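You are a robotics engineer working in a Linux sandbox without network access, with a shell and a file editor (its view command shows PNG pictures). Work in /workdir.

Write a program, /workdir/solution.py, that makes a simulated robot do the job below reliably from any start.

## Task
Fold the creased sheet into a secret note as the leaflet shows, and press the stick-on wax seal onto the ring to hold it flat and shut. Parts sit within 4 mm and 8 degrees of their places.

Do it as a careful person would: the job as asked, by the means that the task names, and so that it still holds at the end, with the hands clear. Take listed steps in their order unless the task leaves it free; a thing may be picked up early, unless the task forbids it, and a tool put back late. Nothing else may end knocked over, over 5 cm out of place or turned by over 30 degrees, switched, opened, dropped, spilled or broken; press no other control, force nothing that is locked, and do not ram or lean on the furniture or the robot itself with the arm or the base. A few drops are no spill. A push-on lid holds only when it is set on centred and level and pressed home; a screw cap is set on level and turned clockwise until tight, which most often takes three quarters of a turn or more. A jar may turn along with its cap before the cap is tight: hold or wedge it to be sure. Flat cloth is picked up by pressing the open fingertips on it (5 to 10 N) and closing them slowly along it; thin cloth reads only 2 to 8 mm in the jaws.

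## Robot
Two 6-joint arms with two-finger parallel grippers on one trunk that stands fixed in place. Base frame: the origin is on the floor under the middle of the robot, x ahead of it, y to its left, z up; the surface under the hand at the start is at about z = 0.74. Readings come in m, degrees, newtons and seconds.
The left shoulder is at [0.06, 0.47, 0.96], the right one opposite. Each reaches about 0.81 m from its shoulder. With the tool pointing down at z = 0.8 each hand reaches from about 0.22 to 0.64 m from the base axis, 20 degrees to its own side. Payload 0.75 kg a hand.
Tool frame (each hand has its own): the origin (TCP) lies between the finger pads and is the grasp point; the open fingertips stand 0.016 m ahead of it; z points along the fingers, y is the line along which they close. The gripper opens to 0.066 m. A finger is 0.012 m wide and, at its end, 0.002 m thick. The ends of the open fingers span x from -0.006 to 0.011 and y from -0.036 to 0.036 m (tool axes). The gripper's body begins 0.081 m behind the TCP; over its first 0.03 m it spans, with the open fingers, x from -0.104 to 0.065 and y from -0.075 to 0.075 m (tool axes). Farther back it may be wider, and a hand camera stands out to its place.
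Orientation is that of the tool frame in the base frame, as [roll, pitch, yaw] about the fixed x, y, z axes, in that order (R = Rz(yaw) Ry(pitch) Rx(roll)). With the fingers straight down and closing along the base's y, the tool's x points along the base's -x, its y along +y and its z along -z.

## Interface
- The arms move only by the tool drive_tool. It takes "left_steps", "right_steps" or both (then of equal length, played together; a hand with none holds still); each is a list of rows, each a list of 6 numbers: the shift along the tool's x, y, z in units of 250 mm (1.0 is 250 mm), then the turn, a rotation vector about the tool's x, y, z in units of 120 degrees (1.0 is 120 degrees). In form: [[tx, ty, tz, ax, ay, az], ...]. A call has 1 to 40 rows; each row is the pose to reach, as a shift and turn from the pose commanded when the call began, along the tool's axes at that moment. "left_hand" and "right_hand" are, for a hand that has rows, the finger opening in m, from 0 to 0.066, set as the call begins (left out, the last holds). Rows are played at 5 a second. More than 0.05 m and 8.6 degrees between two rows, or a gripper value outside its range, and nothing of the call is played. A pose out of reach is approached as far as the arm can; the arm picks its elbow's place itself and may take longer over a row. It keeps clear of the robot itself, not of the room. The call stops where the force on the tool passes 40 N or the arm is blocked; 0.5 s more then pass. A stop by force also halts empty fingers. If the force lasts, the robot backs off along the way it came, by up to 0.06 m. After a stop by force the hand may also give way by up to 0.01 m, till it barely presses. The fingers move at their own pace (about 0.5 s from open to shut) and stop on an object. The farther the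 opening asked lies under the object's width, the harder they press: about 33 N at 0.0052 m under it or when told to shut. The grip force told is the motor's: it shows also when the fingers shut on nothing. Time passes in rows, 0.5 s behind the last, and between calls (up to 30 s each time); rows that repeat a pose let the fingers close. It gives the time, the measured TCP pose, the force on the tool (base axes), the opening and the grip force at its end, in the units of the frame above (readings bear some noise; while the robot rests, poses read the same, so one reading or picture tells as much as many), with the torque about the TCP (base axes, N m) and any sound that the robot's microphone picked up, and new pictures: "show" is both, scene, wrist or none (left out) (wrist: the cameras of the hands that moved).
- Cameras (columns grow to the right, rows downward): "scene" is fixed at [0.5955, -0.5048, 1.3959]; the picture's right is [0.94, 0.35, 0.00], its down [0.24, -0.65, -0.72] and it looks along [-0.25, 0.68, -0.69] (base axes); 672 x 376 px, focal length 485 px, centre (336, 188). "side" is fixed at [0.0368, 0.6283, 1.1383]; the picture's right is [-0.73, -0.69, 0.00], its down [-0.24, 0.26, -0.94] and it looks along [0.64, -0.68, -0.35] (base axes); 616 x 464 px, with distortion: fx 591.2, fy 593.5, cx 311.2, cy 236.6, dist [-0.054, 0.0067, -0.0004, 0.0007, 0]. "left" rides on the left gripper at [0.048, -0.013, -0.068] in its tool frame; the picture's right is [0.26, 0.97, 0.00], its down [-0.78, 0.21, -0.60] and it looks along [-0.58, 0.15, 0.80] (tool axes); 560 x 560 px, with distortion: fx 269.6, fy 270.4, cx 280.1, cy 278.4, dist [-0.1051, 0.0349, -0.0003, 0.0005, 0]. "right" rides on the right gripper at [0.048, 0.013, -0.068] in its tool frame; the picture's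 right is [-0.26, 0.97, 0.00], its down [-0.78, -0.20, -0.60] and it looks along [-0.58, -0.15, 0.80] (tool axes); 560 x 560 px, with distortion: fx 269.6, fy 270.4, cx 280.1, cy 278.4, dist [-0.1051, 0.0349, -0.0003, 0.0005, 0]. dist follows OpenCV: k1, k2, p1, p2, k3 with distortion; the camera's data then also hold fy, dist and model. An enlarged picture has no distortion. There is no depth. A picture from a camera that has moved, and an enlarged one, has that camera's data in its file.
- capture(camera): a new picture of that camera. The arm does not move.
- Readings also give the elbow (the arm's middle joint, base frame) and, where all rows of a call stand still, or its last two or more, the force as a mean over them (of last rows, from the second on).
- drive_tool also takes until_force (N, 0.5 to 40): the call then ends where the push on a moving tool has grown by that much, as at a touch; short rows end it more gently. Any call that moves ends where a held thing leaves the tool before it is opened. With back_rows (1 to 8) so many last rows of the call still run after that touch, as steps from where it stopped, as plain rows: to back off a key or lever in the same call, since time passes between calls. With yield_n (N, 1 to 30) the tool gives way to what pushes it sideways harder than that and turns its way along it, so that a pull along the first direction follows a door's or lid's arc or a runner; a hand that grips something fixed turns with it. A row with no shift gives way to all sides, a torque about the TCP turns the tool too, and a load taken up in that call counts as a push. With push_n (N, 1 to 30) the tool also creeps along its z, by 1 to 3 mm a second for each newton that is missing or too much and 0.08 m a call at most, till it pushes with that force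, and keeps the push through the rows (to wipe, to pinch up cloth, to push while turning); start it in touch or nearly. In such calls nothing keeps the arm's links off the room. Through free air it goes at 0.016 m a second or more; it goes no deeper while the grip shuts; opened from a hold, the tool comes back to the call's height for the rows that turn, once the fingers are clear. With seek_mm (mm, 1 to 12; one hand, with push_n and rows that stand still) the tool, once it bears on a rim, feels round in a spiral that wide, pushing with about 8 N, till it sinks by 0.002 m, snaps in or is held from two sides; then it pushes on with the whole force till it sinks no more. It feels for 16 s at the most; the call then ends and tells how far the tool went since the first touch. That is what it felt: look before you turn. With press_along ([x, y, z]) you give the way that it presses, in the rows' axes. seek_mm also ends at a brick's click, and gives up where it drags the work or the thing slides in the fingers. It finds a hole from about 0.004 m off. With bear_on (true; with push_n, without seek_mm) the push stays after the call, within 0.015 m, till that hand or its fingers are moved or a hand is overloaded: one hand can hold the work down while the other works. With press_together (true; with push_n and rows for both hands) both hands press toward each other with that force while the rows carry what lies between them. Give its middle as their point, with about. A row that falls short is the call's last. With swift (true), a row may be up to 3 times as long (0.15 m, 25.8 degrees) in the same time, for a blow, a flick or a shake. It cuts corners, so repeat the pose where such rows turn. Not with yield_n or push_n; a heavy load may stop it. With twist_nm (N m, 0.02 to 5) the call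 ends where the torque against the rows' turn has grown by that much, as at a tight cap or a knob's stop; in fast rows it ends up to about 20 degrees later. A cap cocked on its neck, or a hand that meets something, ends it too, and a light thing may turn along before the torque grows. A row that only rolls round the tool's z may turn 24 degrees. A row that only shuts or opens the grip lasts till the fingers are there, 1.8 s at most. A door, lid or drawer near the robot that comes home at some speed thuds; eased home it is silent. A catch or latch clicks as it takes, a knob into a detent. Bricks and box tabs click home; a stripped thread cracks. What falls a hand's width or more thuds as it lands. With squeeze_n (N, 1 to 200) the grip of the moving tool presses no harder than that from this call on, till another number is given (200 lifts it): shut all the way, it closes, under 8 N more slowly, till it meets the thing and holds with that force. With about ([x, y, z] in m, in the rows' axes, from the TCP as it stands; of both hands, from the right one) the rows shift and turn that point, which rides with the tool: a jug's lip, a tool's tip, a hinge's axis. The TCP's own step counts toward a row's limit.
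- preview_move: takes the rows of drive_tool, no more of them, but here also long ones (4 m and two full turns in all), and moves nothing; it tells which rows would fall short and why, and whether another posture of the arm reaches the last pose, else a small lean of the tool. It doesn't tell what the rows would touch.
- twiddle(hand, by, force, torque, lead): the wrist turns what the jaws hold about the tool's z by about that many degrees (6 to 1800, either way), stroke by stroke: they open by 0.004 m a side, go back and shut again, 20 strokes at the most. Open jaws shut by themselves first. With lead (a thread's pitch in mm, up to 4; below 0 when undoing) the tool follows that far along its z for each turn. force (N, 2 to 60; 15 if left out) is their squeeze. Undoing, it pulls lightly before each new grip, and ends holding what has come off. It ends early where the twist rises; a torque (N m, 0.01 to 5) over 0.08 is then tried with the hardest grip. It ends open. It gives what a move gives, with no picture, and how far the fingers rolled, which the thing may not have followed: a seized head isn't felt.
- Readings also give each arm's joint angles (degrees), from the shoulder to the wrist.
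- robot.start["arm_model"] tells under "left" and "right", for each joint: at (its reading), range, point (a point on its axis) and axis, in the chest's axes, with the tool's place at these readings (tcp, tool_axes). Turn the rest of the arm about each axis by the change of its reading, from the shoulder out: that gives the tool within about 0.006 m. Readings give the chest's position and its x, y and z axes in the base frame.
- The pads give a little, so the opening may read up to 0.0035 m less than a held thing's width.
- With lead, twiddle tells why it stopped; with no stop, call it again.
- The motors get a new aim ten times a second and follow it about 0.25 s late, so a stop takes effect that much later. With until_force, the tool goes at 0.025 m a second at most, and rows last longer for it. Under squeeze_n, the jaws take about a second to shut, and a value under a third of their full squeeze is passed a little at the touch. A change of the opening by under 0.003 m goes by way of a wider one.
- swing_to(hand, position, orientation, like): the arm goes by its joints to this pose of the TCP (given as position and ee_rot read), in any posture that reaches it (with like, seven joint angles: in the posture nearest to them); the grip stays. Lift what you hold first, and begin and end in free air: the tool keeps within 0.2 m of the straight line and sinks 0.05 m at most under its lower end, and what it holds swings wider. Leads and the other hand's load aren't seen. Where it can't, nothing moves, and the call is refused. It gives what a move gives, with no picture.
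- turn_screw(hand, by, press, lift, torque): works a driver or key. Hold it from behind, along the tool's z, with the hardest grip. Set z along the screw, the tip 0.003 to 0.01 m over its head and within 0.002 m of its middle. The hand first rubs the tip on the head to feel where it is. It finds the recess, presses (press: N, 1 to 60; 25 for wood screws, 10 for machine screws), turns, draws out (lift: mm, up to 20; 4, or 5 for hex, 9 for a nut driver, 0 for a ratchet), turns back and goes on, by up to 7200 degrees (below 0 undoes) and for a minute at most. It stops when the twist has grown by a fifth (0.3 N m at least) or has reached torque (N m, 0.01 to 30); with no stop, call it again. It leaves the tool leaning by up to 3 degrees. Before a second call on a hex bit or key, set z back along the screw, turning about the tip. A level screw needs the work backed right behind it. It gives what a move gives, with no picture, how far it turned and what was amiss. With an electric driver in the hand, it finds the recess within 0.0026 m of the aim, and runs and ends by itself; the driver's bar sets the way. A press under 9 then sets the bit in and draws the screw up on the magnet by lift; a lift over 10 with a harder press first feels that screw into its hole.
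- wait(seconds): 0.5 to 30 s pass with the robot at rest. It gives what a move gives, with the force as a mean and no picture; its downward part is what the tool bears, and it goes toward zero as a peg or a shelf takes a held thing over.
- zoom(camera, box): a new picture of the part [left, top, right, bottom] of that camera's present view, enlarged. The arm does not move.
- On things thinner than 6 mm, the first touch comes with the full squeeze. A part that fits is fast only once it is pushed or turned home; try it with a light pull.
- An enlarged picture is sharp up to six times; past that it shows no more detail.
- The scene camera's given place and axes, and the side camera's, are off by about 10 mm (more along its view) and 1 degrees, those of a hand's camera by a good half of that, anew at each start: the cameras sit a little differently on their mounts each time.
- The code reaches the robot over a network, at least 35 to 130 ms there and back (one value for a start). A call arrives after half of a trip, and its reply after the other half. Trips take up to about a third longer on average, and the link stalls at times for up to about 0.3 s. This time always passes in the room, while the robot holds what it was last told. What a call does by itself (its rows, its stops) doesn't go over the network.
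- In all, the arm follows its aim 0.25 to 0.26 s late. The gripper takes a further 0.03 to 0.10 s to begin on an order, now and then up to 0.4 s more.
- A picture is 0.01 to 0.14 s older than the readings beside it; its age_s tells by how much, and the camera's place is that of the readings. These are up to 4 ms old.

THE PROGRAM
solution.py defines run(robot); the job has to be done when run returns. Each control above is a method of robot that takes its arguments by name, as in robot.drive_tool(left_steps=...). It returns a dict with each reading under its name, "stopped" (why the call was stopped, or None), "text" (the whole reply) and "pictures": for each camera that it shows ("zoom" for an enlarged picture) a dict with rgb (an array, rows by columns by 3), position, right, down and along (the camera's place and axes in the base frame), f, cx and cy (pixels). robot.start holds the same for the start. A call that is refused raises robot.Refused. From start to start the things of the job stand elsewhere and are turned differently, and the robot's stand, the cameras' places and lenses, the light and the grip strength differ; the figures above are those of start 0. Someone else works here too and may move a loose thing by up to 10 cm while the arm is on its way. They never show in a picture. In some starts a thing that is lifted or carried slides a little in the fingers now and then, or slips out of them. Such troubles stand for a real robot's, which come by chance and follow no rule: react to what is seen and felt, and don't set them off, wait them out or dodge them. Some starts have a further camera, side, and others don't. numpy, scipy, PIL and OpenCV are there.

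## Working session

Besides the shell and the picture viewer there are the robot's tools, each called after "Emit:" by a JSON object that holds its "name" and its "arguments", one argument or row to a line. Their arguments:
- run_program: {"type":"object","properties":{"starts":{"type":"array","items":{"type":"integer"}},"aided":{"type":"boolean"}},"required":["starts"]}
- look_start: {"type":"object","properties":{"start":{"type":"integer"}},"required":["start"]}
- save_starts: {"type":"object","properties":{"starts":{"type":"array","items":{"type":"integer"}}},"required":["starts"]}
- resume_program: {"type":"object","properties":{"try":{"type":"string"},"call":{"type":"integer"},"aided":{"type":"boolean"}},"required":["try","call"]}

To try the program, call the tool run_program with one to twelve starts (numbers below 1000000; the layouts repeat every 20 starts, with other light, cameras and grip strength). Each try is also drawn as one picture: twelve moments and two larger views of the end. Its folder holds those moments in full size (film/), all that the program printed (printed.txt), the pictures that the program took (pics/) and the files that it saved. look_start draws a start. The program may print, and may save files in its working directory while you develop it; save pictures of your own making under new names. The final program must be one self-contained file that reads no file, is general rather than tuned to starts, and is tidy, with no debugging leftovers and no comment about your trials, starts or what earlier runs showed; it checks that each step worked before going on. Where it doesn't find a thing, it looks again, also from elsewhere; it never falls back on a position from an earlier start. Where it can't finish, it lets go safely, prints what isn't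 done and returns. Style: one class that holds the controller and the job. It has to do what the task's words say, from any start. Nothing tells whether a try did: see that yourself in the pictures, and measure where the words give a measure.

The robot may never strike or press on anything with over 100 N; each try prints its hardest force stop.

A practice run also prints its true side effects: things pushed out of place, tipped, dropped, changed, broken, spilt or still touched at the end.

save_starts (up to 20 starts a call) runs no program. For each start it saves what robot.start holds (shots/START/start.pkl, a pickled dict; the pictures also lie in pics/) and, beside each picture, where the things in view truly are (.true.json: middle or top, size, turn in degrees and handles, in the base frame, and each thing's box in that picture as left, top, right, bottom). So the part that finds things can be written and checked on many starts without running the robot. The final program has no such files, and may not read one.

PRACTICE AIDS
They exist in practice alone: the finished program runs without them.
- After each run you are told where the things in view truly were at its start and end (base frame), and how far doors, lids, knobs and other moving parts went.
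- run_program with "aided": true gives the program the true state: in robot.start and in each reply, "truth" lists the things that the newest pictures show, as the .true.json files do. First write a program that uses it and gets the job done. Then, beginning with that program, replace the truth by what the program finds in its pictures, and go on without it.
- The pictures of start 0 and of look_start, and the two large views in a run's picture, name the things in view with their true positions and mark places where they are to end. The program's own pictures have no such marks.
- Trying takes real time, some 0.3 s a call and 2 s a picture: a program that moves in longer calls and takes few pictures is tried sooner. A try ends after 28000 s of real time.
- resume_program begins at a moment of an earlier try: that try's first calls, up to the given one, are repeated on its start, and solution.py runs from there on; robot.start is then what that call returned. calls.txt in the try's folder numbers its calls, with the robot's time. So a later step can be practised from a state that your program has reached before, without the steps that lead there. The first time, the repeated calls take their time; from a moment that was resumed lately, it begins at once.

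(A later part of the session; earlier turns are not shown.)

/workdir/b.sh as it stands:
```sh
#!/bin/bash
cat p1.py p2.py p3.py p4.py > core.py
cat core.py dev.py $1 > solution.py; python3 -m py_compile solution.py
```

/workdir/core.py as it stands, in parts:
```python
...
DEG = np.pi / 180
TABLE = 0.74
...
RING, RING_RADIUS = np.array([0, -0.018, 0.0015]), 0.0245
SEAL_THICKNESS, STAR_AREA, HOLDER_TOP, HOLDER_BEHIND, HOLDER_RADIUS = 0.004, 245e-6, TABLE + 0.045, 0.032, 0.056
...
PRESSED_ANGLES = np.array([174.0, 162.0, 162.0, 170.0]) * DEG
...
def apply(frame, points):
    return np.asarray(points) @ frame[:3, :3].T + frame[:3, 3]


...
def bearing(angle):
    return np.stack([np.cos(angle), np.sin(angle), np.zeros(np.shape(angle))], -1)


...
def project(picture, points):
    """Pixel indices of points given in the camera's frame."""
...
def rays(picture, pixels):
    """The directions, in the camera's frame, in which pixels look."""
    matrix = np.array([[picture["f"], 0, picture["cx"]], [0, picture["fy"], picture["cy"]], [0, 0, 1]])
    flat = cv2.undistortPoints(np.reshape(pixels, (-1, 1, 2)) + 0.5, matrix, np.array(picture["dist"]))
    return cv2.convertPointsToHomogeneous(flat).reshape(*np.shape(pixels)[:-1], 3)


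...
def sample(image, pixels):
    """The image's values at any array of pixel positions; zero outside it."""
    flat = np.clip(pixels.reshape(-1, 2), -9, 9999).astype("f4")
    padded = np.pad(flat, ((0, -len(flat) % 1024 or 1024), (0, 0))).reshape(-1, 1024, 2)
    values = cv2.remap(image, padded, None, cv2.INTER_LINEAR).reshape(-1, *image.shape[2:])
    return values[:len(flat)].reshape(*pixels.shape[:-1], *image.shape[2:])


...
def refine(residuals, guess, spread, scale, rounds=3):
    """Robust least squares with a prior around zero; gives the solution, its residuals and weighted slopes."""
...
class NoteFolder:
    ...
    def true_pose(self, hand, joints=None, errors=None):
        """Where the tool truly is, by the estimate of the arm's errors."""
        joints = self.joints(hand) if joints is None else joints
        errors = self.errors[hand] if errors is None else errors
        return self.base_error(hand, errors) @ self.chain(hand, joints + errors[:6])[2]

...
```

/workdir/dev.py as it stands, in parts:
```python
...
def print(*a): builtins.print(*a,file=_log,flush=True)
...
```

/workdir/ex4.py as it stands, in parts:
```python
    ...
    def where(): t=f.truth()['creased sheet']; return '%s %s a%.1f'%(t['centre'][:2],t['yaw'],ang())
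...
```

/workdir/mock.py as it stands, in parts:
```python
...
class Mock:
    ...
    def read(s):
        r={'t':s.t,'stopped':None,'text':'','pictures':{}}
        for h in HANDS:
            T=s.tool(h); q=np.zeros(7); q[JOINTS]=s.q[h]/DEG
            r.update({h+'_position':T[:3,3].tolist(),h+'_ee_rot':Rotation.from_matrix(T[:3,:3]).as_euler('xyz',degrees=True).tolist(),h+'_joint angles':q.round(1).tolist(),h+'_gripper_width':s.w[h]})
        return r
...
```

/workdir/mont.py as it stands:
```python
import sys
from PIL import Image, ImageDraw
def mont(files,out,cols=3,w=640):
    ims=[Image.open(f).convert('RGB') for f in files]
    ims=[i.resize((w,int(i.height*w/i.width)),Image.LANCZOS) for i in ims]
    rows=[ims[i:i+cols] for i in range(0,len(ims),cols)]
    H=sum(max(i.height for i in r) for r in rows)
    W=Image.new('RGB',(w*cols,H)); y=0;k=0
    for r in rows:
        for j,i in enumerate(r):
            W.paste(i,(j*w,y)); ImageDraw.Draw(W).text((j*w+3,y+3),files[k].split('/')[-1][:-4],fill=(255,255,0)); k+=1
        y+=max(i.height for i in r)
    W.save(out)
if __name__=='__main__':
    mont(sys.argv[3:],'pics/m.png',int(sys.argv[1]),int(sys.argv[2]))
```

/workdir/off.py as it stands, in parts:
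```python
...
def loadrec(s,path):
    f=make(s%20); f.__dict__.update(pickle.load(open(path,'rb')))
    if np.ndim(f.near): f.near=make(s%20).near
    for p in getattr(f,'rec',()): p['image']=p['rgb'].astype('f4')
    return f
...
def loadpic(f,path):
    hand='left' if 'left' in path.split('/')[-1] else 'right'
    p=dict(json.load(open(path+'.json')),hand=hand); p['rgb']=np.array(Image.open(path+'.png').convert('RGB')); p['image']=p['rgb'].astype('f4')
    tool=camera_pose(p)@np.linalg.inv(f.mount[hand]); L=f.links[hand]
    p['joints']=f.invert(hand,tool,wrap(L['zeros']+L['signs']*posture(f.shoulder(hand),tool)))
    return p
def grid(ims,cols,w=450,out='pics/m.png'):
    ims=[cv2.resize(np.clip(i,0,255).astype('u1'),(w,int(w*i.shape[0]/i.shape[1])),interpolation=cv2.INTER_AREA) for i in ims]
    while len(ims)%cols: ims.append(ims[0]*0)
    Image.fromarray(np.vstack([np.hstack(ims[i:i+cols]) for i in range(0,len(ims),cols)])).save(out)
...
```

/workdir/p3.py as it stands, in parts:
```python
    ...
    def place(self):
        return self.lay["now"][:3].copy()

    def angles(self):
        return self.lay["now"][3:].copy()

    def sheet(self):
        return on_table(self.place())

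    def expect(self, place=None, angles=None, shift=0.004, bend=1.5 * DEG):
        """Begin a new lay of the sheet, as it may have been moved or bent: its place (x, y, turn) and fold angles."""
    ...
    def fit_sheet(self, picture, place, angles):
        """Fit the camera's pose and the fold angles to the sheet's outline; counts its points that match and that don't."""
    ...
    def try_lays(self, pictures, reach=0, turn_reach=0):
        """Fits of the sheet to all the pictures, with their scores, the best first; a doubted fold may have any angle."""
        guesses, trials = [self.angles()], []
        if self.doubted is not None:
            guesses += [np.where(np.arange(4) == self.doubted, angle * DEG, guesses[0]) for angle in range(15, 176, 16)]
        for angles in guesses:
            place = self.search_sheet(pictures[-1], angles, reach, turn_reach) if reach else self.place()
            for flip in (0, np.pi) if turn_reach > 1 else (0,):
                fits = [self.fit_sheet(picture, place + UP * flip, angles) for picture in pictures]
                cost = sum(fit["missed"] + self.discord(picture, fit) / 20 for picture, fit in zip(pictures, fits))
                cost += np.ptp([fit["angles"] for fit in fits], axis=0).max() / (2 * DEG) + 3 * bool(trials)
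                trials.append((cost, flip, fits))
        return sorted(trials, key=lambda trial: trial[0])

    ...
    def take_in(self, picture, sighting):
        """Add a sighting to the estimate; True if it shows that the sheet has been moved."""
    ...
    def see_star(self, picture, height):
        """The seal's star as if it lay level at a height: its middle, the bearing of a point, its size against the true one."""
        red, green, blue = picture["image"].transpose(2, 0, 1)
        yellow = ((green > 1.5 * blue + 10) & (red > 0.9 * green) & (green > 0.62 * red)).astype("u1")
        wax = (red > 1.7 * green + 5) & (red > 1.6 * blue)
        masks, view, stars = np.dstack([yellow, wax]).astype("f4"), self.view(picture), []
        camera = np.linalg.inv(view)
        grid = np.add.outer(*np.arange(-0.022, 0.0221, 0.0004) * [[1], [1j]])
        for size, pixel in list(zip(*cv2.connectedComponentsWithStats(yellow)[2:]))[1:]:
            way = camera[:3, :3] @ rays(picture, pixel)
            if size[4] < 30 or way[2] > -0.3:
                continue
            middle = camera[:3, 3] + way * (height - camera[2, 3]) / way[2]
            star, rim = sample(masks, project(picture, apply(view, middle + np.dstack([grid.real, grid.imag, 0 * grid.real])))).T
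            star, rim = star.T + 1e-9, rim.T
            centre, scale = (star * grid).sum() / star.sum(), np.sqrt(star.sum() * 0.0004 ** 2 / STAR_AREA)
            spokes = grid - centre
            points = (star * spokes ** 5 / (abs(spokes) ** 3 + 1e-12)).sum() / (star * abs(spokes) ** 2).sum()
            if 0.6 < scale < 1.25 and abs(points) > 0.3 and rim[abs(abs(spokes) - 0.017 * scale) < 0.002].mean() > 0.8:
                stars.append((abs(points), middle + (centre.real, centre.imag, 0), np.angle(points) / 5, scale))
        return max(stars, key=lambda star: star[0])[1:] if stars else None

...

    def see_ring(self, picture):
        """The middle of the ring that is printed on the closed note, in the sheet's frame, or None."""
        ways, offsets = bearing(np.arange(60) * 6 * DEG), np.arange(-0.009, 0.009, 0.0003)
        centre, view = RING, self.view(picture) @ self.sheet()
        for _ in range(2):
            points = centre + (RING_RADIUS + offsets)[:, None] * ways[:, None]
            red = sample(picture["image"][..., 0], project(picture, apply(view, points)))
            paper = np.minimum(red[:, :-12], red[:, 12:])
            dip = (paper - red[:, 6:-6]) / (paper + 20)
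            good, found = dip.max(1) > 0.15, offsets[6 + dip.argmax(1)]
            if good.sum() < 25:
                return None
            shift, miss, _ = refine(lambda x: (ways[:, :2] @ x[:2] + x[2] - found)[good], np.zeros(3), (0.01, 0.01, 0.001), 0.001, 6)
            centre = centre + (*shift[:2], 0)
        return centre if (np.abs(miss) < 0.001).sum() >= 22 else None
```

```bash
cd /workdir; ./b.sh; grep -v "  confirm" runs/037_start42/log.txt | tail -32 | cut -c1-220; ls runs/037_start42/pics | tail -30; sed -n 315,345p runs/037_start42/calls.txt
```

```text
  not recognised 120/16
  views [('137/0', [179.0, 179.0, 179.0, 171.0]), ('106/1', [179.0, 179.0, 179.0, 174.0])]
t819 locate 106/1 E [179. 179. 179. 174.] [345.  43.   1.] | T 177 162 162 171 (346 44 2)
t828 bring 4 margin 14.7 | T 180 180 180 180 (347 45 2)
t833 find_seal [ 409.6  -99.  -121.3] z785 holder [ 437.  -115.6] | TS [0.411, -0.096, 0.787] -121.0 0 
!! t839 pick_seal RuntimeError('the seal has been moved') | T 180 180 180 180 (348 45 2) []
  views [('89/21', [179.0, 179.0, 179.0, 171.0]), ('136/0', [179.0, 179.0, 179.0, 171.0])]
t864 locate 136/0 E [179. 179. 179. 173.] [346.  45.   1.] | T 177 162 162 171 (347 47 2)
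t872 bring 4 margin 13.6 | T 180 180 180 180 (347 47 2)
t877 find_seal [ 409.4  -99.  -121.3] z785 holder [ 436.7 -115.6] | TS [0.411, -0.096, 0.787] -121.0 0 
!! t883 pick_seal RuntimeError('the seal has been moved') | T 180 180 180 180 (349 50 2) []
  views [('87/21', [179.0, 179.0, 179.0, 171.0]), ('137/0', [179.0, 179.0, 179.0, 171.0])]
t908 locate 137/0 E [179. 179. 179. 173.] [346.  50.   1.] | T 177 162 162 171 (347 52 2)
t916 bring 4 margin 11.0 | T 180 180 180 180 (347 52 2)
t921 find_seal [ 409.4  -99.6 -121.5] z785 holder [ 436.7 -116.4] | TS [0.411, -0.096, 0.787] -121.0 0 
!! t927 pick_seal RuntimeError('the seal has been moved') | T 180 180 180 180 (348 54 2) []
  not recognised 122/14
  views [('137/0', [179.0, 179.0, 179.0, 171.0]), ('109/0', [179.0, 179.0, 179.0, 174.0])]
t960 locate 109/0 E [179. 179. 179. 174.] [346.  52.   2.] | T 177 162 162 171 (347 55 2)
t973 drag [350.   18.    1.5] | T 177 162 162 171 (357 25 2)
t976 locate 137/0 E [179. 179. 179. 171.] [355.  22.   2.] | T 177 162 162 171 (357 25 2)
t985 bring 4 margin 19.7 | T 180 180 180 180 (357 25 2)
t991 find_seal [ 409.4  -99.9 -121.4] z785 holder [ 436.7 -116.6] | TS [0.411, -0.096, 0.787] -121.0 0 
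!! t997 pick_seal RuntimeError('the seal has been moved') | T 180 180 180 180 (357 26 2) []
  not recognised 119/14
  views [('136/0', [179.0, 179.0, 179.0, 171.0]), ('110/3', [179.0, 179.0, 179.0, 174.0])]
t1029 locate 110/3 E [179. 179. 179. 174.] [355.  25.   2.] | T 177 162 162 171 (356 28 2)
t1037 bring 4 margin 18.8 | T 180 180 180 180 (357 29 2)
t1042 find_seal [ 409.4 -100.1 -121.4] z785 holder [ 436.7 -116.7] | TS [0.411, -0.096, 0.787] -121.0 0 
!! t1049 pick_seal RuntimeError('the seal has been moved') | T 180 180 180 180 (357 29 2) []
Not done: seal (the seal has been moved).
END t1060 | T 177 162 162 171 (355 31 2) | TS [0.411, -0.096, 0.787] -121.0 0 real 625
513_right.json
513_right.png
520_left.json
520_left.png
524_left.json
524_left.png
526_left.json
526_left.png
528_left.json
528_left.png
536_left.json
536_left.png
538_left.json
538_left.png
545_right.json
545_right.png
548_right.json
548_right.png
556_left.json
556_left.png
559_left.json
559_left.png
561_left.json
561_left.png
563_left.json
563_left.png
569_right.json
569_right.png
572_right.json
572_right.png
315 621.1 s drive_tool
316 625.8 s drive_tool
317 628.2 s drive_tool
318 628.2 s capture
319 633.0 s drive_tool
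320 635.6 s drive_tool
321 635.6 s capture
322 639.5 s drive_tool
323 639.5 s capture
324 641.4 s drive_tool
325 642.3 s drive_tool
326 643.3 s drive_tool
327 645.0 s drive_tool
328 649.6 s drive_tool
329 651.2 s drive_tool
330 652.4 s drive_tool
331 654.0 s drive_tool
332 656.0 s drive_tool
333 656.0 s capture
334 659.2 s drive_tool
335 659.3 s capture
336 661.1 s drive_tool
337 662.1 s drive_tool
338 663.1 s drive_tool
339 664.0 s drive_tool
340 665.0 s drive_tool
341 666.8 s drive_tool
342 670.9 s drive_tool
343 671.0 s capture
344 673.1 s drive_tool
345 673.2 s capture
```

```bash
cd /workdir; python3 mont.py 2 500 runs/037_start42/pics/569_right.png runs/037_start42/pics/572_right.png; cat > t22.py <<'E'
exec(open('off.py').read())
import glob
pk=sorted(glob.glob('runs/037_start42/seal_*.pkl'),key=lambda p:int(p.split('_')[-1][:-4]))[-1]
f=loadrec(42,pk)
for n in ('569_right','572_right'):
    p=loadpic(f,'runs/037_start42/pics/'+n)
    red, green, blue = p["image"].transpose(2, 0, 1)
    yellow = ((green > 1.5 * blue + 10) & (red > 0.9 * green) & (green > 0.62 * red)).astype("u1")
    print(n,[ (s[4],c.round()) for s,c in list(zip(*cv2.connectedComponentsWithStats(yellow)[2:]))[1:] if s[4]>10])
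    print(f.see_star(p,HOLDER_TOP+SEAL_THICKNESS))
E
python3 t22.py
```

```text
569_right [(np.int32(449), array([267., 146.])), (np.int32(31), array([ 51., 321.])), (np.int32(17), array([ 80., 413.]))]
(array([ 0.4, -0.1,  0.8]), np.float64(-0.5486390871501514), np.float32(1.0012604))
572_right [(np.int32(130), array([270., 172.])), (np.int32(504), array([ 29., 279.])), (np.int32(390), array([ 43., 288.])), (np.int32(14), array([ 65., 275.])), (np.int32(67), array([ 31., 307.])), (np.int32(744), array([ 23., 323.])), (np.int32(145), array([115., 296.])), (np.int32(126), array([126., 376.])), (np.int32(11), array([195., 383.]))]
None
```

View /workdir/pics/m.png

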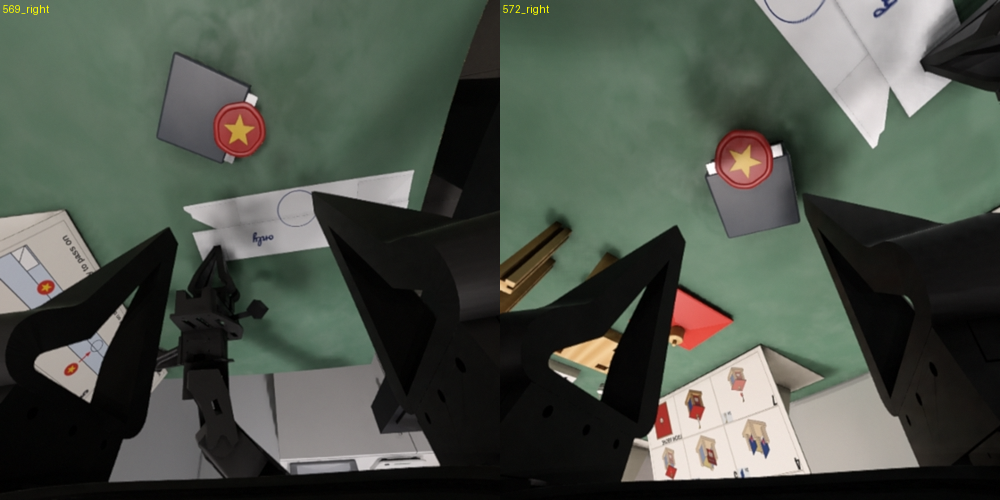

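```bash
cd /workdir; cat > t23.py <<'E'
exec(open('off.py').read())
# gather crops of the seal from right pictures of run 037
import glob
crops=[]
for s in (40,42,43,44,55):
    fs=sorted(glob.glob(f'runs/037_start{s}/pics/*_right.png'))
    for fn in fs[-14:]:
        im=np.array(Image.open(fn).convert('RGB')).astype('f4'); r,g,b=im.transpose(2,0,1)
        wax=((r>1.5*g+5)&(r>1.4*b)).astype('u1')
        n,lab,st,c=cv2.connectedComponentsWithStats(wax)
        best=None
        for i in range(1,n):
            m=(lab==i).astype('u1'); cs,_=cv2.findContours(m,cv2.RETR_EXTERNAL,cv2.CHAIN_APPROX_NONE); A=cv2.contourArea(cs[0])
            if A>800 and st[i,4]<0.92*A and (best is None or A>best[0]): best=(A,i)
        if best:
            x,y,w,h,_=st[best[1]]; cr=im[max(0,y-4):y+h+4,max(0,x-4):x+w+4]
            cr=cv2.resize(cr,(100,100),interpolation=cv2.INTER_AREA); 
            print(s,fn[-13:],w,h,'star',cr[45:55,45:55].mean((0,1)).round(),'wax',np.median(im[lab==best[1]],0))
            crops.append(cr)
grid(crops,10,100)
E
python3 t23.py
```

```text
40 053_right.png 60 61 star [210. 168.  50.] wax [163.  47.  36.]
40 352_right.png 58 56 star [210. 167.  51.] wax [151.  45.  36.]
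40 354_right.png 72 72 star [170. 129.  40.] wax [123.5  40.   32. ]
40 356_right.png 99 96 star [130.  96.  21.] wax [97. 23. 18.]
40 358_right.png 113 106 star [113.  81.  16.] wax [80. 18. 14.]
40 368_right.png 139 112 star [190. 147.  59.] wax [121.  31.  26.]
40 370_right.png 141 112 star [172. 133.  53.] wax [102.  26.  21.]
40 409_right.png 69 69 star [210. 168.  58.] wax [154.  54.  46.]
42 416_right.png 59 62 star [224. 184.  76.] wax [175.  72.  66.]
42 420_right.png 66 67 star [204. 173. 113.] wax [123.  55.  52.]
42 444_right.png 59 63 star [203. 166.  67.] wax [158.  64.  59.]
42 447_right.png 67 67 star [216. 184. 122.] wax [131.  59.  56.]
42 468_right.png 59 62 star [206. 169.  69.] wax [161.  66.  60.]
42 471_right.png 67 67 star [220. 186. 120.] wax [132.  58.  55.]
42 489_right.png 60 64 star [225. 185.  78.] wax [177.  73.  68.]
42 492_right.png 65 65 star [214. 183. 121.] wax [131.  61.  58.]
42 510_right.png 60 64 star [223. 183.  77.] wax [175.  72.  67.]
42 513_right.png 66 67 star [214. 182. 118.] wax [129.  57.  55.]
42 545_right.png 59 64 star [217. 179.  75.] wax [170.  70.  65.]
42 548_right.png 66 67 star [220. 187. 122.] wax [133.  60.  57.]
42 569_right.png 59 64 star [193. 158.  65.] wax [150.  61.  56.]
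42 572_right.png 66 67 star [216. 183. 117.] wax [129.  57.  55.]
43 313_right.png 75 76 star [135. 111.  35.] wax [94. 30. 27.]
43 315_right.png 103 99 star [120.  97.  31.] wax [81. 21. 19.]
43 317_right.png 121 114 star [114.  92.  27.] wax [71. 19. 17.]
43 335_right.png 139 121 star [120.  96.  29.] wax [98. 27. 25.]
43 372_right.png 139 121 star [115.  92.  25.] wax [91. 24. 22.]
43 374_right.png 140 122 star [119.  96.  26.] wax [91. 24. 23.]
43 412_right.png 74 76 star [214. 185.  82.] wax [161.  67.  65.]
43 422_right.png 48 47 star [218. 191.  91.] wax [169.   79.   76.5]
43 424_right.png 73 74 star [154. 127.  37.] wax [118.  46.  43.]
43 426_right.png 101 100 star [139. 114.  30.] wax [101.  30.  28.]
43 428_right.png 121 115 star [131. 107.  28.] wax [97. 27. 25.]
43 442_right.png 140 119 star [124.  99.  27.] wax [95. 26. 24.]
43 444_right.png 140 121 star [112.  90.  24.] wax [82. 21. 19.]
43 479_right.png 74 75 star [218. 189.  80.] wax [162.  66.  63.]
44 649_right.png 64 67 star [238. 197.  72.] wax [194.  74.  60.]
44 651_right.png 74 74 star [187. 142.  41.] wax [151.  58.  46.]
44 653_right.png 98 95 star [175. 130.  28.] wax [128.  35.  26.]
44 655_right.png 115 109 star [172. 128.  29.] wax [120.  28.  21.]
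44 667_right.png 171 116 star [206. 162.  62.] wax [128.  34.  26.]
44 669_right.png 165 117 star [219. 173.  65.] wax [136.  37.  28.]
44 702_right.png 70 70 star [238. 197.  76.] wax [189.  72.  58.]
55 596_right.png 65 68 star [212. 182.  70.] wax [163.  65.  60.]
55 599_right.png 75 73 star [142. 116.  35.] wax [101.  32.  28.]
55 601_right.png 104 94 star [130. 106.  32.] wax [76. 19. 16.]
55 603_right.png 121 105 star [132. 108.  34.] wax [63. 15. 13.]
55 612_right.png 139 110 star [162. 133.  42.] wax [113.  29.  26.]
55 614_right.png 140 111 star [146. 120.  36.] wax [104.  26.  23.]
55 651_right.png 74 72 star [199. 171.  63.] wax [145.  49.  45.]
```

View /workdir/pics/m.png

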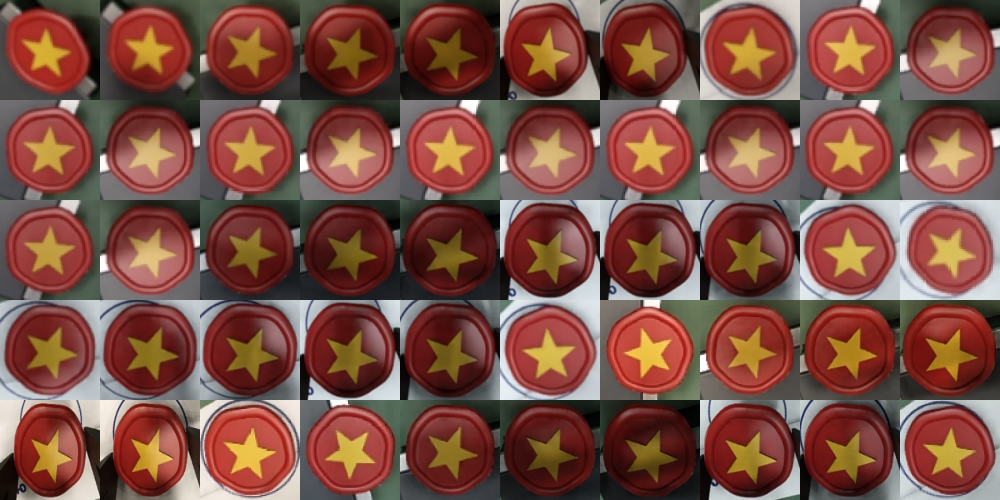

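```bash
cd /workdir; python3 - <<'E'
s=open('p3.py').read()
a='''        yellow = ((green > 1.5 * blue + 10) & (red > 0.9 * green) & (green > 0.62 * red)).astype("u1")
        wax = (red > 1.7 * green + 5) & (red > 1.6 * blue)
'''
b='''        hue = (green - blue) / np.maximum(red - blue, 1)
        yellow = ((red > 1.1 * blue + 15) & (hue > 0.44) & (hue < 1.15)).astype("u1")
        wax = (red > 1.08 * green + 10) & (hue < 0.35)
'''
assert a in s
open('p3.py','w').write(s.replace(a,b))
E
./b.sh; cat > t22.py <<'E'
exec(open('off.py').read())
import glob
for s in (40,42,43,44,55):
    pk=sorted(glob.glob(f'runs/037_start{s}/seal_*.pkl'),key=lambda p:int(p.split('_')[-1][:-4]))[-1]
    f=loadrec(s,pk)
    for fn in sorted(glob.glob(f'runs/037_start{s}/pics/*_right.png'))[-14:]:
        p=loadpic(f,fn[:-4]); o=[]
        for h in (HOLDER_TOP+SEAL_THICKNESS,f.true_pose('right',p['joints'])[2,3]-0.012,TABLE+.005):
            r=f.see_star(p,h)
            o.append('-' if r is None else '%s %.1f %.3f'%(r[0]*1e3,r[1]/DEG,r[2]))
        print(s,fn[-13:-10],' | '.join(o))
E
python3 t22.py
```

```text
40 051 - | - | -
40 053 [ 501.7 -140.1  789. ] 23.1 1.058 | - | -
40 123 - | - | -
40 179 - | - | -
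40 238 - | - | -
40 284 - | - | -
40 350 - | - | -
40 352 [ 502.3 -140.1  789. ] 19.9 1.066 | - | -
40 354 [ 503.3 -139.9  789. ] 23.3 1.041 | - | -
40 356 [ 502.6 -139.9  789. ] 26.7 1.028 | [ 490.2 -141.6  819.9] 27.0 0.755 | -
40 358 [ 503.1 -140.4  789. ] 26.3 1.023 | [ 497.  -141.   801.1] 27.1 0.899 | -
40 368 [342.   -8.3 789. ] 29.1 0.860 | [344.2  -1.6 776.1] 29.1 1.015 | -
40 370 - | [346.    1.  753.3] 19.1 1.016 | [348.2   5.1 745. ] 19.1 1.117
40 409 [334.6 -10.9 789. ] 18.1 0.770 | - | [346.2   5.5 745. ] 18.1 1.034
42 416 [ 409.4 -100.   789. ] -29.3 1.005 | - | [413.4 -92.4 745. ] -30.1 1.201
42 420 [409.9 -99.6 789. ] -31.3 0.977 | - | [ 418.  -109.7  745. ] -31.2 1.211
42 444 [409.4 -99.9 789. ] -31.4 1.007 | - | [413.6 -92.1 745. ] -31.5 1.206
42 447 [409.6 -99.5 789. ] -31.6 0.985 | - | [ 418.  -110.2  745. ] -31.5 1.223
42 468 [ 409.3 -100.1  789. ] -30.4 1.005 | - | [413.3 -92.5 745. ] -30.7 1.200
42 471 [409.7 -99.6 789. ] -30.8 0.982 | - | [ 417.9 -109.4  745. ] -31.4 1.215
42 489 [ 409.1 -100.1  789. ] -29.8 1.008 | - | [412.5 -93.2 745. ] -31.1 1.201
42 492 [409.6 -99.4 789. ] -31.4 0.981 | - | [ 418.  -109.6  745. ] -31.6 1.212
42 510 [ 409.1 -100.1  789. ] -28.6 1.009 | - | [412.6 -93.  745. ] -30.4 1.204
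42 513 [409.7 -99.4 789. ] -30.6 0.978 | - | [ 418.  -109.5  745. ] -31.2 1.210
42 545 [ 409.3 -100.1  789. ] -29.7 1.006 | - | [412.3 -93.  745. ] -30.5 1.202
42 548 [409.8 -99.7 789. ] -30.9 0.980 | - | [ 418.  -109.9  745. ] -31.4 1.212
42 569 [ 409.2 -100.   789. ] -30.8 1.005 | - | [412.3 -92.8 745. ] -30.9 1.202
42 572 [409.7 -99.9 789. ] -31.1 0.971 | - | [ 417.7 -109.9  745. ] -31.3 1.204
43 313 [ 279.  -177.2  789. ] 25.8 1.010 | - | -
43 315 [ 278.7 -177.   789. ] 25.7 1.001 | [ 265.8 -180.   821.9] 25.7 0.701 | -
43 317 [ 278.9 -176.8  789. ] 25.9 1.005 | [ 273.9 -177.9  799.2] 25.9 0.886 | -
43 335 [361.7  21.6 789. ] 25.8 0.890 | [362.1  26.8 779.9] 25.9 1.010 | -
43 372 [364.5   1.9 789. ] 27.4 0.884 | [364.9   7.5 779.2] 27.4 1.015 | -
43 374 - | [363.8  10.3 756.5] 27.8 1.013 | [364.2  16.8 745. ] 27.8 1.166
43 412 [352.   -7.2 789. ] 29.1 0.757 | - | [361.8   8.8 745. ] 29.1 1.031
43 422 [355.1  -3.1 789. ] 29.5 0.854 | - | [361.7  11.  745. ] 29.5 1.038
43 424 [362.3  -0.4 789. ] 29.3 0.758 | - | [362.2  12.  745. ] 29.3 1.034
43 426 [362.   -4.1 789. ] 29.4 0.626 | [362.1  -1.1 781.3] 29.4 0.696 | [362.4  12.9 745. ] 29.4 1.028
43 428 - | [362.5   6.6 757.6] 29.3 0.878 | [362.4  12.8 745. ] 29.3 1.023
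43 442 [365.4   5.9 789. ] 29.3 0.853 | [365.5  13.5 776.1] 29.3 1.028 | -
43 444 - | [364.4  14.1 752.8] 29.5 1.025 | [364.4  18.6 745. ] 29.5 1.130
43 479 [354.2  -3.3 789. ] 31.2 0.757 | - | [365.   13.2 745. ] 31.2 1.034
44 359 - | - | -
44 406 - | - | -
44 445 - | - | -
44 490 - | - | -
44 531 - | - | -
44 579 - | - | -
44 646 - | - | -
44 649 - | - | [ 453.6 -117.9  745. ] -12.3 1.249
44 651 [ 447.7 -124.8  789. ] -9.9 1.055 | - | -
44 653 [ 447.9 -124.2  789. ] -11.9 1.035 | - | -
44 655 [ 448.1 -124.3  789. ] -12.7 1.027 | - | -
44 667 [343.7  13.5 789. ] 17.0 0.862 | [345.7  20.1 777.2] 18.7 1.011 | -
44 669 [338.2   4.3 789. ] 15.4 0.615 | [345.4  22.6 755.9] 18.4 1.011 | [347.2  28.9 745. ] 18.4 1.151
44 702 [332.5   2.8 789. ] 19.2 0.754 | - | [344.   19.8 745. ] 19.2 1.017
55 304 - | - | -
55 355 - | - | -
55 403 - | - | -
55 454 - | - | -
55 506 - | - | -
55 547 - | - | -
55 594 - | - | -
55 596 [ 389.4 -152.4  789. ] 4.2 1.022 | - | [ 392.9 -144.5  745. ] 3.2 1.236
55 599 [ 389.8 -152.7  789. ] 2.3 1.021 | - | -
55 601 [ 389.7 -152.5  789. ] 3.1 1.008 | [ 372.9 -147.6  823.4] 3.0 0.679 | -
55 603 [ 389.7 -152.7  789. ] 3.0 1.008 | [ 382.5 -150.3  800.5] 3.0 0.867 | -
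55 612 [332.7  14.4 789. ] 20.8 0.816 | [335.6  24.6 775.2] 20.8 1.015 | -
55 614 - | [335.9  25.4 752.9] 21.7 1.013 | [337.5  31.3 745. ] 21.7 1.126
55 651 [322.4   5.6 789. ] 23.2 0.738 | - | [334.9  25.1 745. ] 23.2 1.028
```

```bash
cd /workdir; tail -42 runs/037_start43/log.txt | cut -c1-200; python3 mont.py 2 500 runs/037_start44/pics/649_right.png runs/037_start43/pics/412_right.png
```

```text
  confirm left 99/1 sur 7 d [-0.6  0.1  0. ]
t521 drag [350.   18.    7.1] | T 176 159 162 169 (352 41 8)
t524 locate 152/0 E [173. 162. 164. 169.] [356.  44.   8.] | T 176 159 162 169 (352 41 8)
  confirm left 78/0 sur 3 d [-0.4  0.4 -0.1]
t535 bring 4 margin 10.5 | T 180 180 180 180 (351 43 8)
  confirm right 129/7 sur 9 d [-2.1 -2.  -0.1]
t542 find_seal [ 280.5 -175.9  -64.2] z785 holder [ 309.3 -161.9] | TS [0.276, -0.177, 0.787] -64.0 0 
t564 pick_seal [ 279.8 -175.6  -64.1] w 0.0446 | TS [0.275, -0.178, 0.805] -64.0 0 
  new lay, surprise 61 93/7 E [179. 179. 179. 180.] [362.  51.   9.] | T 180 180 180 180 (357 48 9)
  confirm right 93/7 sur 61 d [-3.8 -5.5  0.1]
!! t571 set_seal RuntimeError('the seal is not in the hand') | T 180 180 180 180 (357 48 9) []
  not recognised 123/16
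  views [('140/0', [179.0, 179.0, 179.0, 170.0]), ('126/3', [179.0, 179.0, 179.0, 172.0])]
  new lay, surprise 66 126/3 E [178. 179. 179. 169.] [359.  52.   9.] | T 176 159 162 169 (356 50 9)
t609 locate 126/3 E [177. 179. 179. 169.] [360.  52.   9.] | T 176 159 162 169 (356 50 9)
  confirm left 95/10 sur 10 d [-0.6  0.3 -0. ]
t623 drag [350.   18.    8.9] | T 176 159 162 169 (356 22 10)
t627 locate 145/0 E [177. 179. 179. 169.] [360.  25.  10.] | T 176 159 162 169 (356 22 10)
  confirm left 70/5 sur 3 d [-0.6  0.3 -0.1]
t635 bring 4 margin 16.9 | T 180 180 180 180 (357 25 10)
  confirm right 92/9 sur 20 d [-0.  -3.1 -0. ]
  confirm right 79/2 sur 5 d [-0.6 -0.3  0.1]
t654 set_seal ring [ -0.3 -17.3   1.5] grasp [  0.1   3.8 -89.8] | TS [0.357, 0.008, 0.744] 10.0 0 | T 180 180 180 180 (359 27 10)
t687 seal_note False miss 0.0 | TS [0.359, 0.006, 0.744] 11.0 0 | T 180 180 180 180 (361 25 11)
  views [('109/1', [179.0, 179.0, 179.0, 180.0]), ('141/0', [179.0, 179.0, 179.0, 180.0])]
  new lay, surprise 77 141/0 E [178. 179. 179. 180.] [363.  29.  11.] | T 180 180 180 180 (359 27 11)
t702 locate 141/0 E [178. 179. 179. 180.] [363.  29.  11.] | T 180 180 180 180 (359 27 11)
  confirm right 134/1 sur 10 d [-0.3  1.1 -0.2]
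  confirm left 76/0 sur 8 d [ 0.1 -0.4  0.1]
t726 bring 4 margin 14.5 | T 180 180 180 180 (359 28 11)
t732 find_seal [362.   11.6  11.2] z741 holder [ 308.6 -161.6] | TS [0.357, 0.011, 0.744] 11.0 0 
t748 pick_seal [362.5  13.5  11.6] w 0.0448 | TS [0.357, 0.011, 0.759] 12.0 1 
  confirm right 92/7 sur 15 d [ 0.6 -3.8  0. ]
  confirm right 78/1 sur 3 d [-0.5 -0.2  0. ]
t759 set_seal ring [ -0.3 -17.3   1.5] grasp [ -0.1   2.4 -89.8] | TS [0.36, 0.013, 0.743] 12.0 2 | T 180 180 180 180 (360 31 12)
t790 seal_note False miss 0.0 | TS [0.362, 0.011, 0.744] 13.0 0 | T 180 180 180 180 (361 29 13)
  views [('111/1', [179.0, 179.0, 179.0, 180.0]), ('140/0', [179.0, 179.0, 179.0, 180.0])]
  new lay, surprise 82 140/0 E [178. 179. 179. 180.] [363.  31.  13.] | T 180 180 180 180 (360 30 13)
t807 locate 140/0 E [178. 179. 179. 180.] [363.  31.  13.] | T 180 180 180 180 (360 30 13)
  confirm right 134/0 sur 8 d [-0.7  0.6 -0.1]
t816 seal_note True miss 2.3 | TS [0.36, 0.012, 0.744] 13.0 0 | T 180 180 180 180 (360 30 13)
END t820 | T 180 180 180 180 (360 30 13) | TS [0.36, 0.012, 0.744] 13.0 0 real 507
```

View /workdir/pics/m.png

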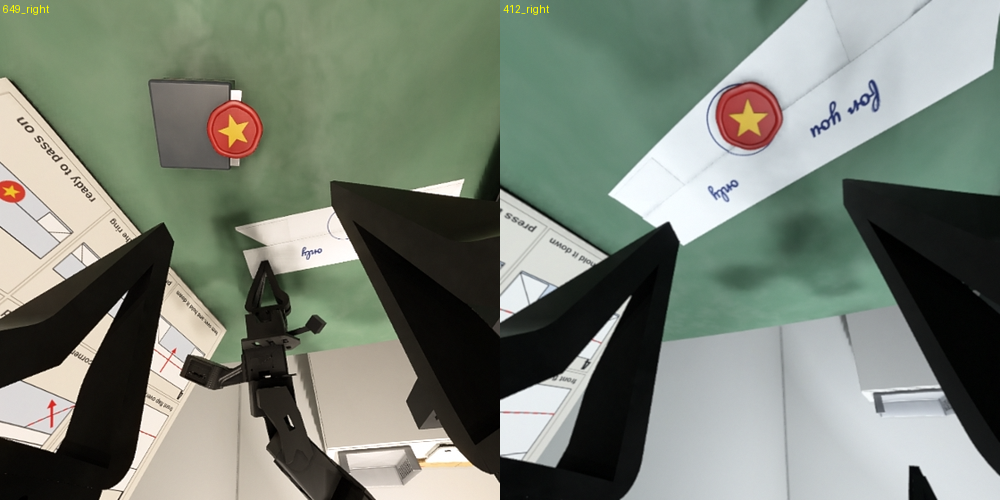

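```bash
cd /workdir; python3 - <<'E'
s=open('p3.py').read()
a=s[s.index('        masks, view, stars = np.dstack([yellow, wax])'):s.index('            star, rim = star.T + 1e-9, rim.T')]
b='''        view, stars, (count, labels, sizes, pixels) = self.view(picture), [], cv2.connectedComponentsWithStats(yellow)
        camera = np.linalg.inv(view)
        grid = np.add.outer(*np.arange(-0.022, 0.0221, 0.0004) * [[1], [1j]])
        for label in range(1, count):
            way = camera[:3, :3] @ rays(picture, pixels[label])
            if sizes[label, 4] < 30 or way[2] > -0.3:
                continue
            middle, masks = camera[:3, 3] + way * (height - camera[2, 3]) / way[2], np.dstack([labels == label, wax]).astype("f4")
            star, rim = sample(masks, project(picture, apply(view, middle + np.dstack([grid.real, grid.imag, 0 * grid.real])))).T
'''
s=s.replace(a,b)
a=s[s.index('    def see_ring(self'):]
b='''    def see_ring(self, picture):
        """Note the middle of the ring that is printed on the closed note, in the sheet's frame; False if too little shows."""
        ways, offsets = bearing(np.arange(90) * 4 * DEG), np.arange(-0.009, 0.009, 0.0003)
        centre, view = self.ring, self.view(picture) @ self.sheet()
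        for scale in (0.002, 0.0007):
            colours = sample(picture["image"], project(picture, apply(view, centre + (RING_RADIUS + offsets)[:, None] * ways[:, None])))
            red = colours[..., 0]
            paper = np.where(red < 1.4 * colours[..., 1], red, 0)
            paper = np.minimum(paper[:, :-10], paper[:, 10:])
            dip = (paper - red[:, 5:-5]) / (paper + 20)
            good, found = dip.max(1) > 0.15, offsets[5 + dip.argmax(1)]
            shift, miss, _ = refine(lambda x: (ways[:, :2] @ x[:2] + x[2] - found)[good], np.zeros(3), (0.01, 0.01, 0.0001), scale, 6)
            centre = centre + (*shift[:2], 0)
        self.dbg=(good.sum(),(np.abs(miss) < 0.0007).sum(),shift[2]*1e3)
        if (np.abs(miss) < 0.0007).sum() < 22:
            return False
        self.ring = centre
        return True
'''
s=s.replace(a,b)
s=s.replace("angle * DEG, guesses[0]) for angle in range(15, 176, 16)]","angle * DEG, np.minimum(guesses[0], PRESSED_ANGLES))\n                        for angle in range(15, 176, 16)]")
open('p3.py','w').write(s)
E
./b.sh; cat > t24.py <<'E'
exec(open('off.py').read())
import glob
ims=[]
for s,ns in ((40,(350,368,370,409)),(43,(335,372,374,412,442,444,479)),(44,(646,649,667,669,702)),(55,(594,612,614,651))):
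    pk=sorted(glob.glob(f'runs/037_start{s}/seal_*.pkl'),key=lambda p:int(p.split('_')[-1][:-4]))[-1]
    for n in ns:
        f=loadrec(s,pk); f.ring=RING; f.expect(angles=np.full(4,179*DEG),shift=.01)
        p=loadpic(f,f'runs/037_start{s}/pics/{n}_right')
        g=f.fit_sheet(p,f.place(),f.angles())
        if g['matched']>40: f.take_in(p,g)
        ok=f.see_ring(p); c=apply(f.sheet(),f.ring)
        print(s,n,g['matched'],g['missed'],ok,f.dbg,f.ring*1e3,'ring',c*1e3, f.see_star(p,.789) is not None)
        im=p['rgb'].copy(); q=project(p,apply(f.view(p)@f.sheet(),f.ring+RING_RADIUS*bearing(np.arange(40)*9*DEG)))
        for u in q: cv2.circle(im,tuple(u.round().astype(int)),1,(0,255,0),-1)
        m=q.mean(0).round().astype(int); im=cv2.getRectSubPix(im,(240,240),tuple(m.astype(float))); ims.append(im)
grid(ims,5,240)
E
python3 t24.py
```

```text
40 350 149 7 True (np.int64(90), np.int64(90), np.float64(-0.007103579774199021)) [ -0.6 -17.2   1.5] ring [345.4   0.2 741.5] False
40 368 95 7 True (np.int64(34), np.int64(34), np.float64(-0.01009265260061352)) [  0.7 -17.8   1.5] ring [346.7   1.5 741.5] True
40 370 78 9 True (np.int64(32), np.int64(32), np.float64(-0.004751835864692472)) [  3.2 -18.    1.5] ring [347.    2.  741.5] False
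40 409 158 0 True (np.int64(49), np.int64(49), np.float64(0.016778257695892525)) [ -0.5 -16.8   1.5] ring [347.6   7.  741.5] True
43 335 0 55 False (np.int64(4), np.int64(2), np.float64(0.00010049542318101846)) [  0.  -18.    1.5] ring [366.9  13.4 741.5] True
43 372 92 9 True (np.int64(37), np.int64(36), np.float64(-0.014836160481221885)) [  2.8 -17.8   1.5] ring [366.5   9.9 741.5] True
43 374 77 2 True (np.int64(38), np.int64(38), np.float64(-0.014124332039440983)) [  0.5 -17.9   1.5] ring [366.4  10.  741.5] False
43 412 133 1 True (np.int64(52), np.int64(52), np.float64(0.07235547648742155)) [  0.5 -17.4   1.5] ring [366.8   9.8 741.5] True
43 442 92 7 True (np.int64(38), np.int64(38), np.float64(-0.014723068991198403)) [  3.1 -17.7   1.5] ring [368.8  14.8 741.5] True
43 444 76 2 True (np.int64(34), np.int64(33), np.float64(-0.0039047845405851284)) [  0.5 -17.9   1.5] ring [368.6  14.6 741.5] False
43 479 133 0 True (np.int64(50), np.int64(50), np.float64(0.060738135748016855)) [  0.5 -17.3   1.5] ring [368.4  13.1 741.5] True
44 646 147 7 True (np.int64(90), np.int64(90), np.float64(0.07276631853623136)) [ -0.3 -17.1   1.5] ring [345.4  20.1 741.5] False
44 649 112 9 True (np.int64(29), np.int64(29), np.float64(0.01224168986171623)) [  0.3 -17.    1.5] ring [345.1  18.5 741.5] True
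44 667 90 7 True (np.int64(43), np.int64(41), np.float64(-0.01175871662211578)) [  1.  -17.8   1.5] ring [345.5  21.1 741.5] True
44 669 78 4 True (np.int64(40), np.int64(40), np.float64(-0.0012343518612559978)) [  1.7 -17.7   1.5] ring [345.2  21.5 741.5] False
44 702 158 0 True (np.int64(74), np.int64(74), np.float64(0.17401037043349224)) [ -0.1 -17.    1.5] ring [344.   20.2 741.5] True
55 594 146 7 True (np.int64(90), np.int64(90), np.float64(0.07547516004458847)) [ -0.2 -17.4   1.5] ring [336.1  22.6 741.5] False
55 612 101 5 True (np.int64(49), np.int64(46), np.float64(-0.0509172689235429)) [  0.5 -18.    1.5] ring [338.   24.2 741.5] True
55 614 40 1 True (np.int64(42), np.int64(41), np.float64(-0.024858826775237555)) [  1.5 -18.3   1.5] ring [338.   24.7 741.5] False
55 651 167 0 True (np.int64(49), np.int64(49), np.float64(0.08002419709165698)) [ -0.2 -17.1   1.5] ring [337.3  24.9 741.5] True
```

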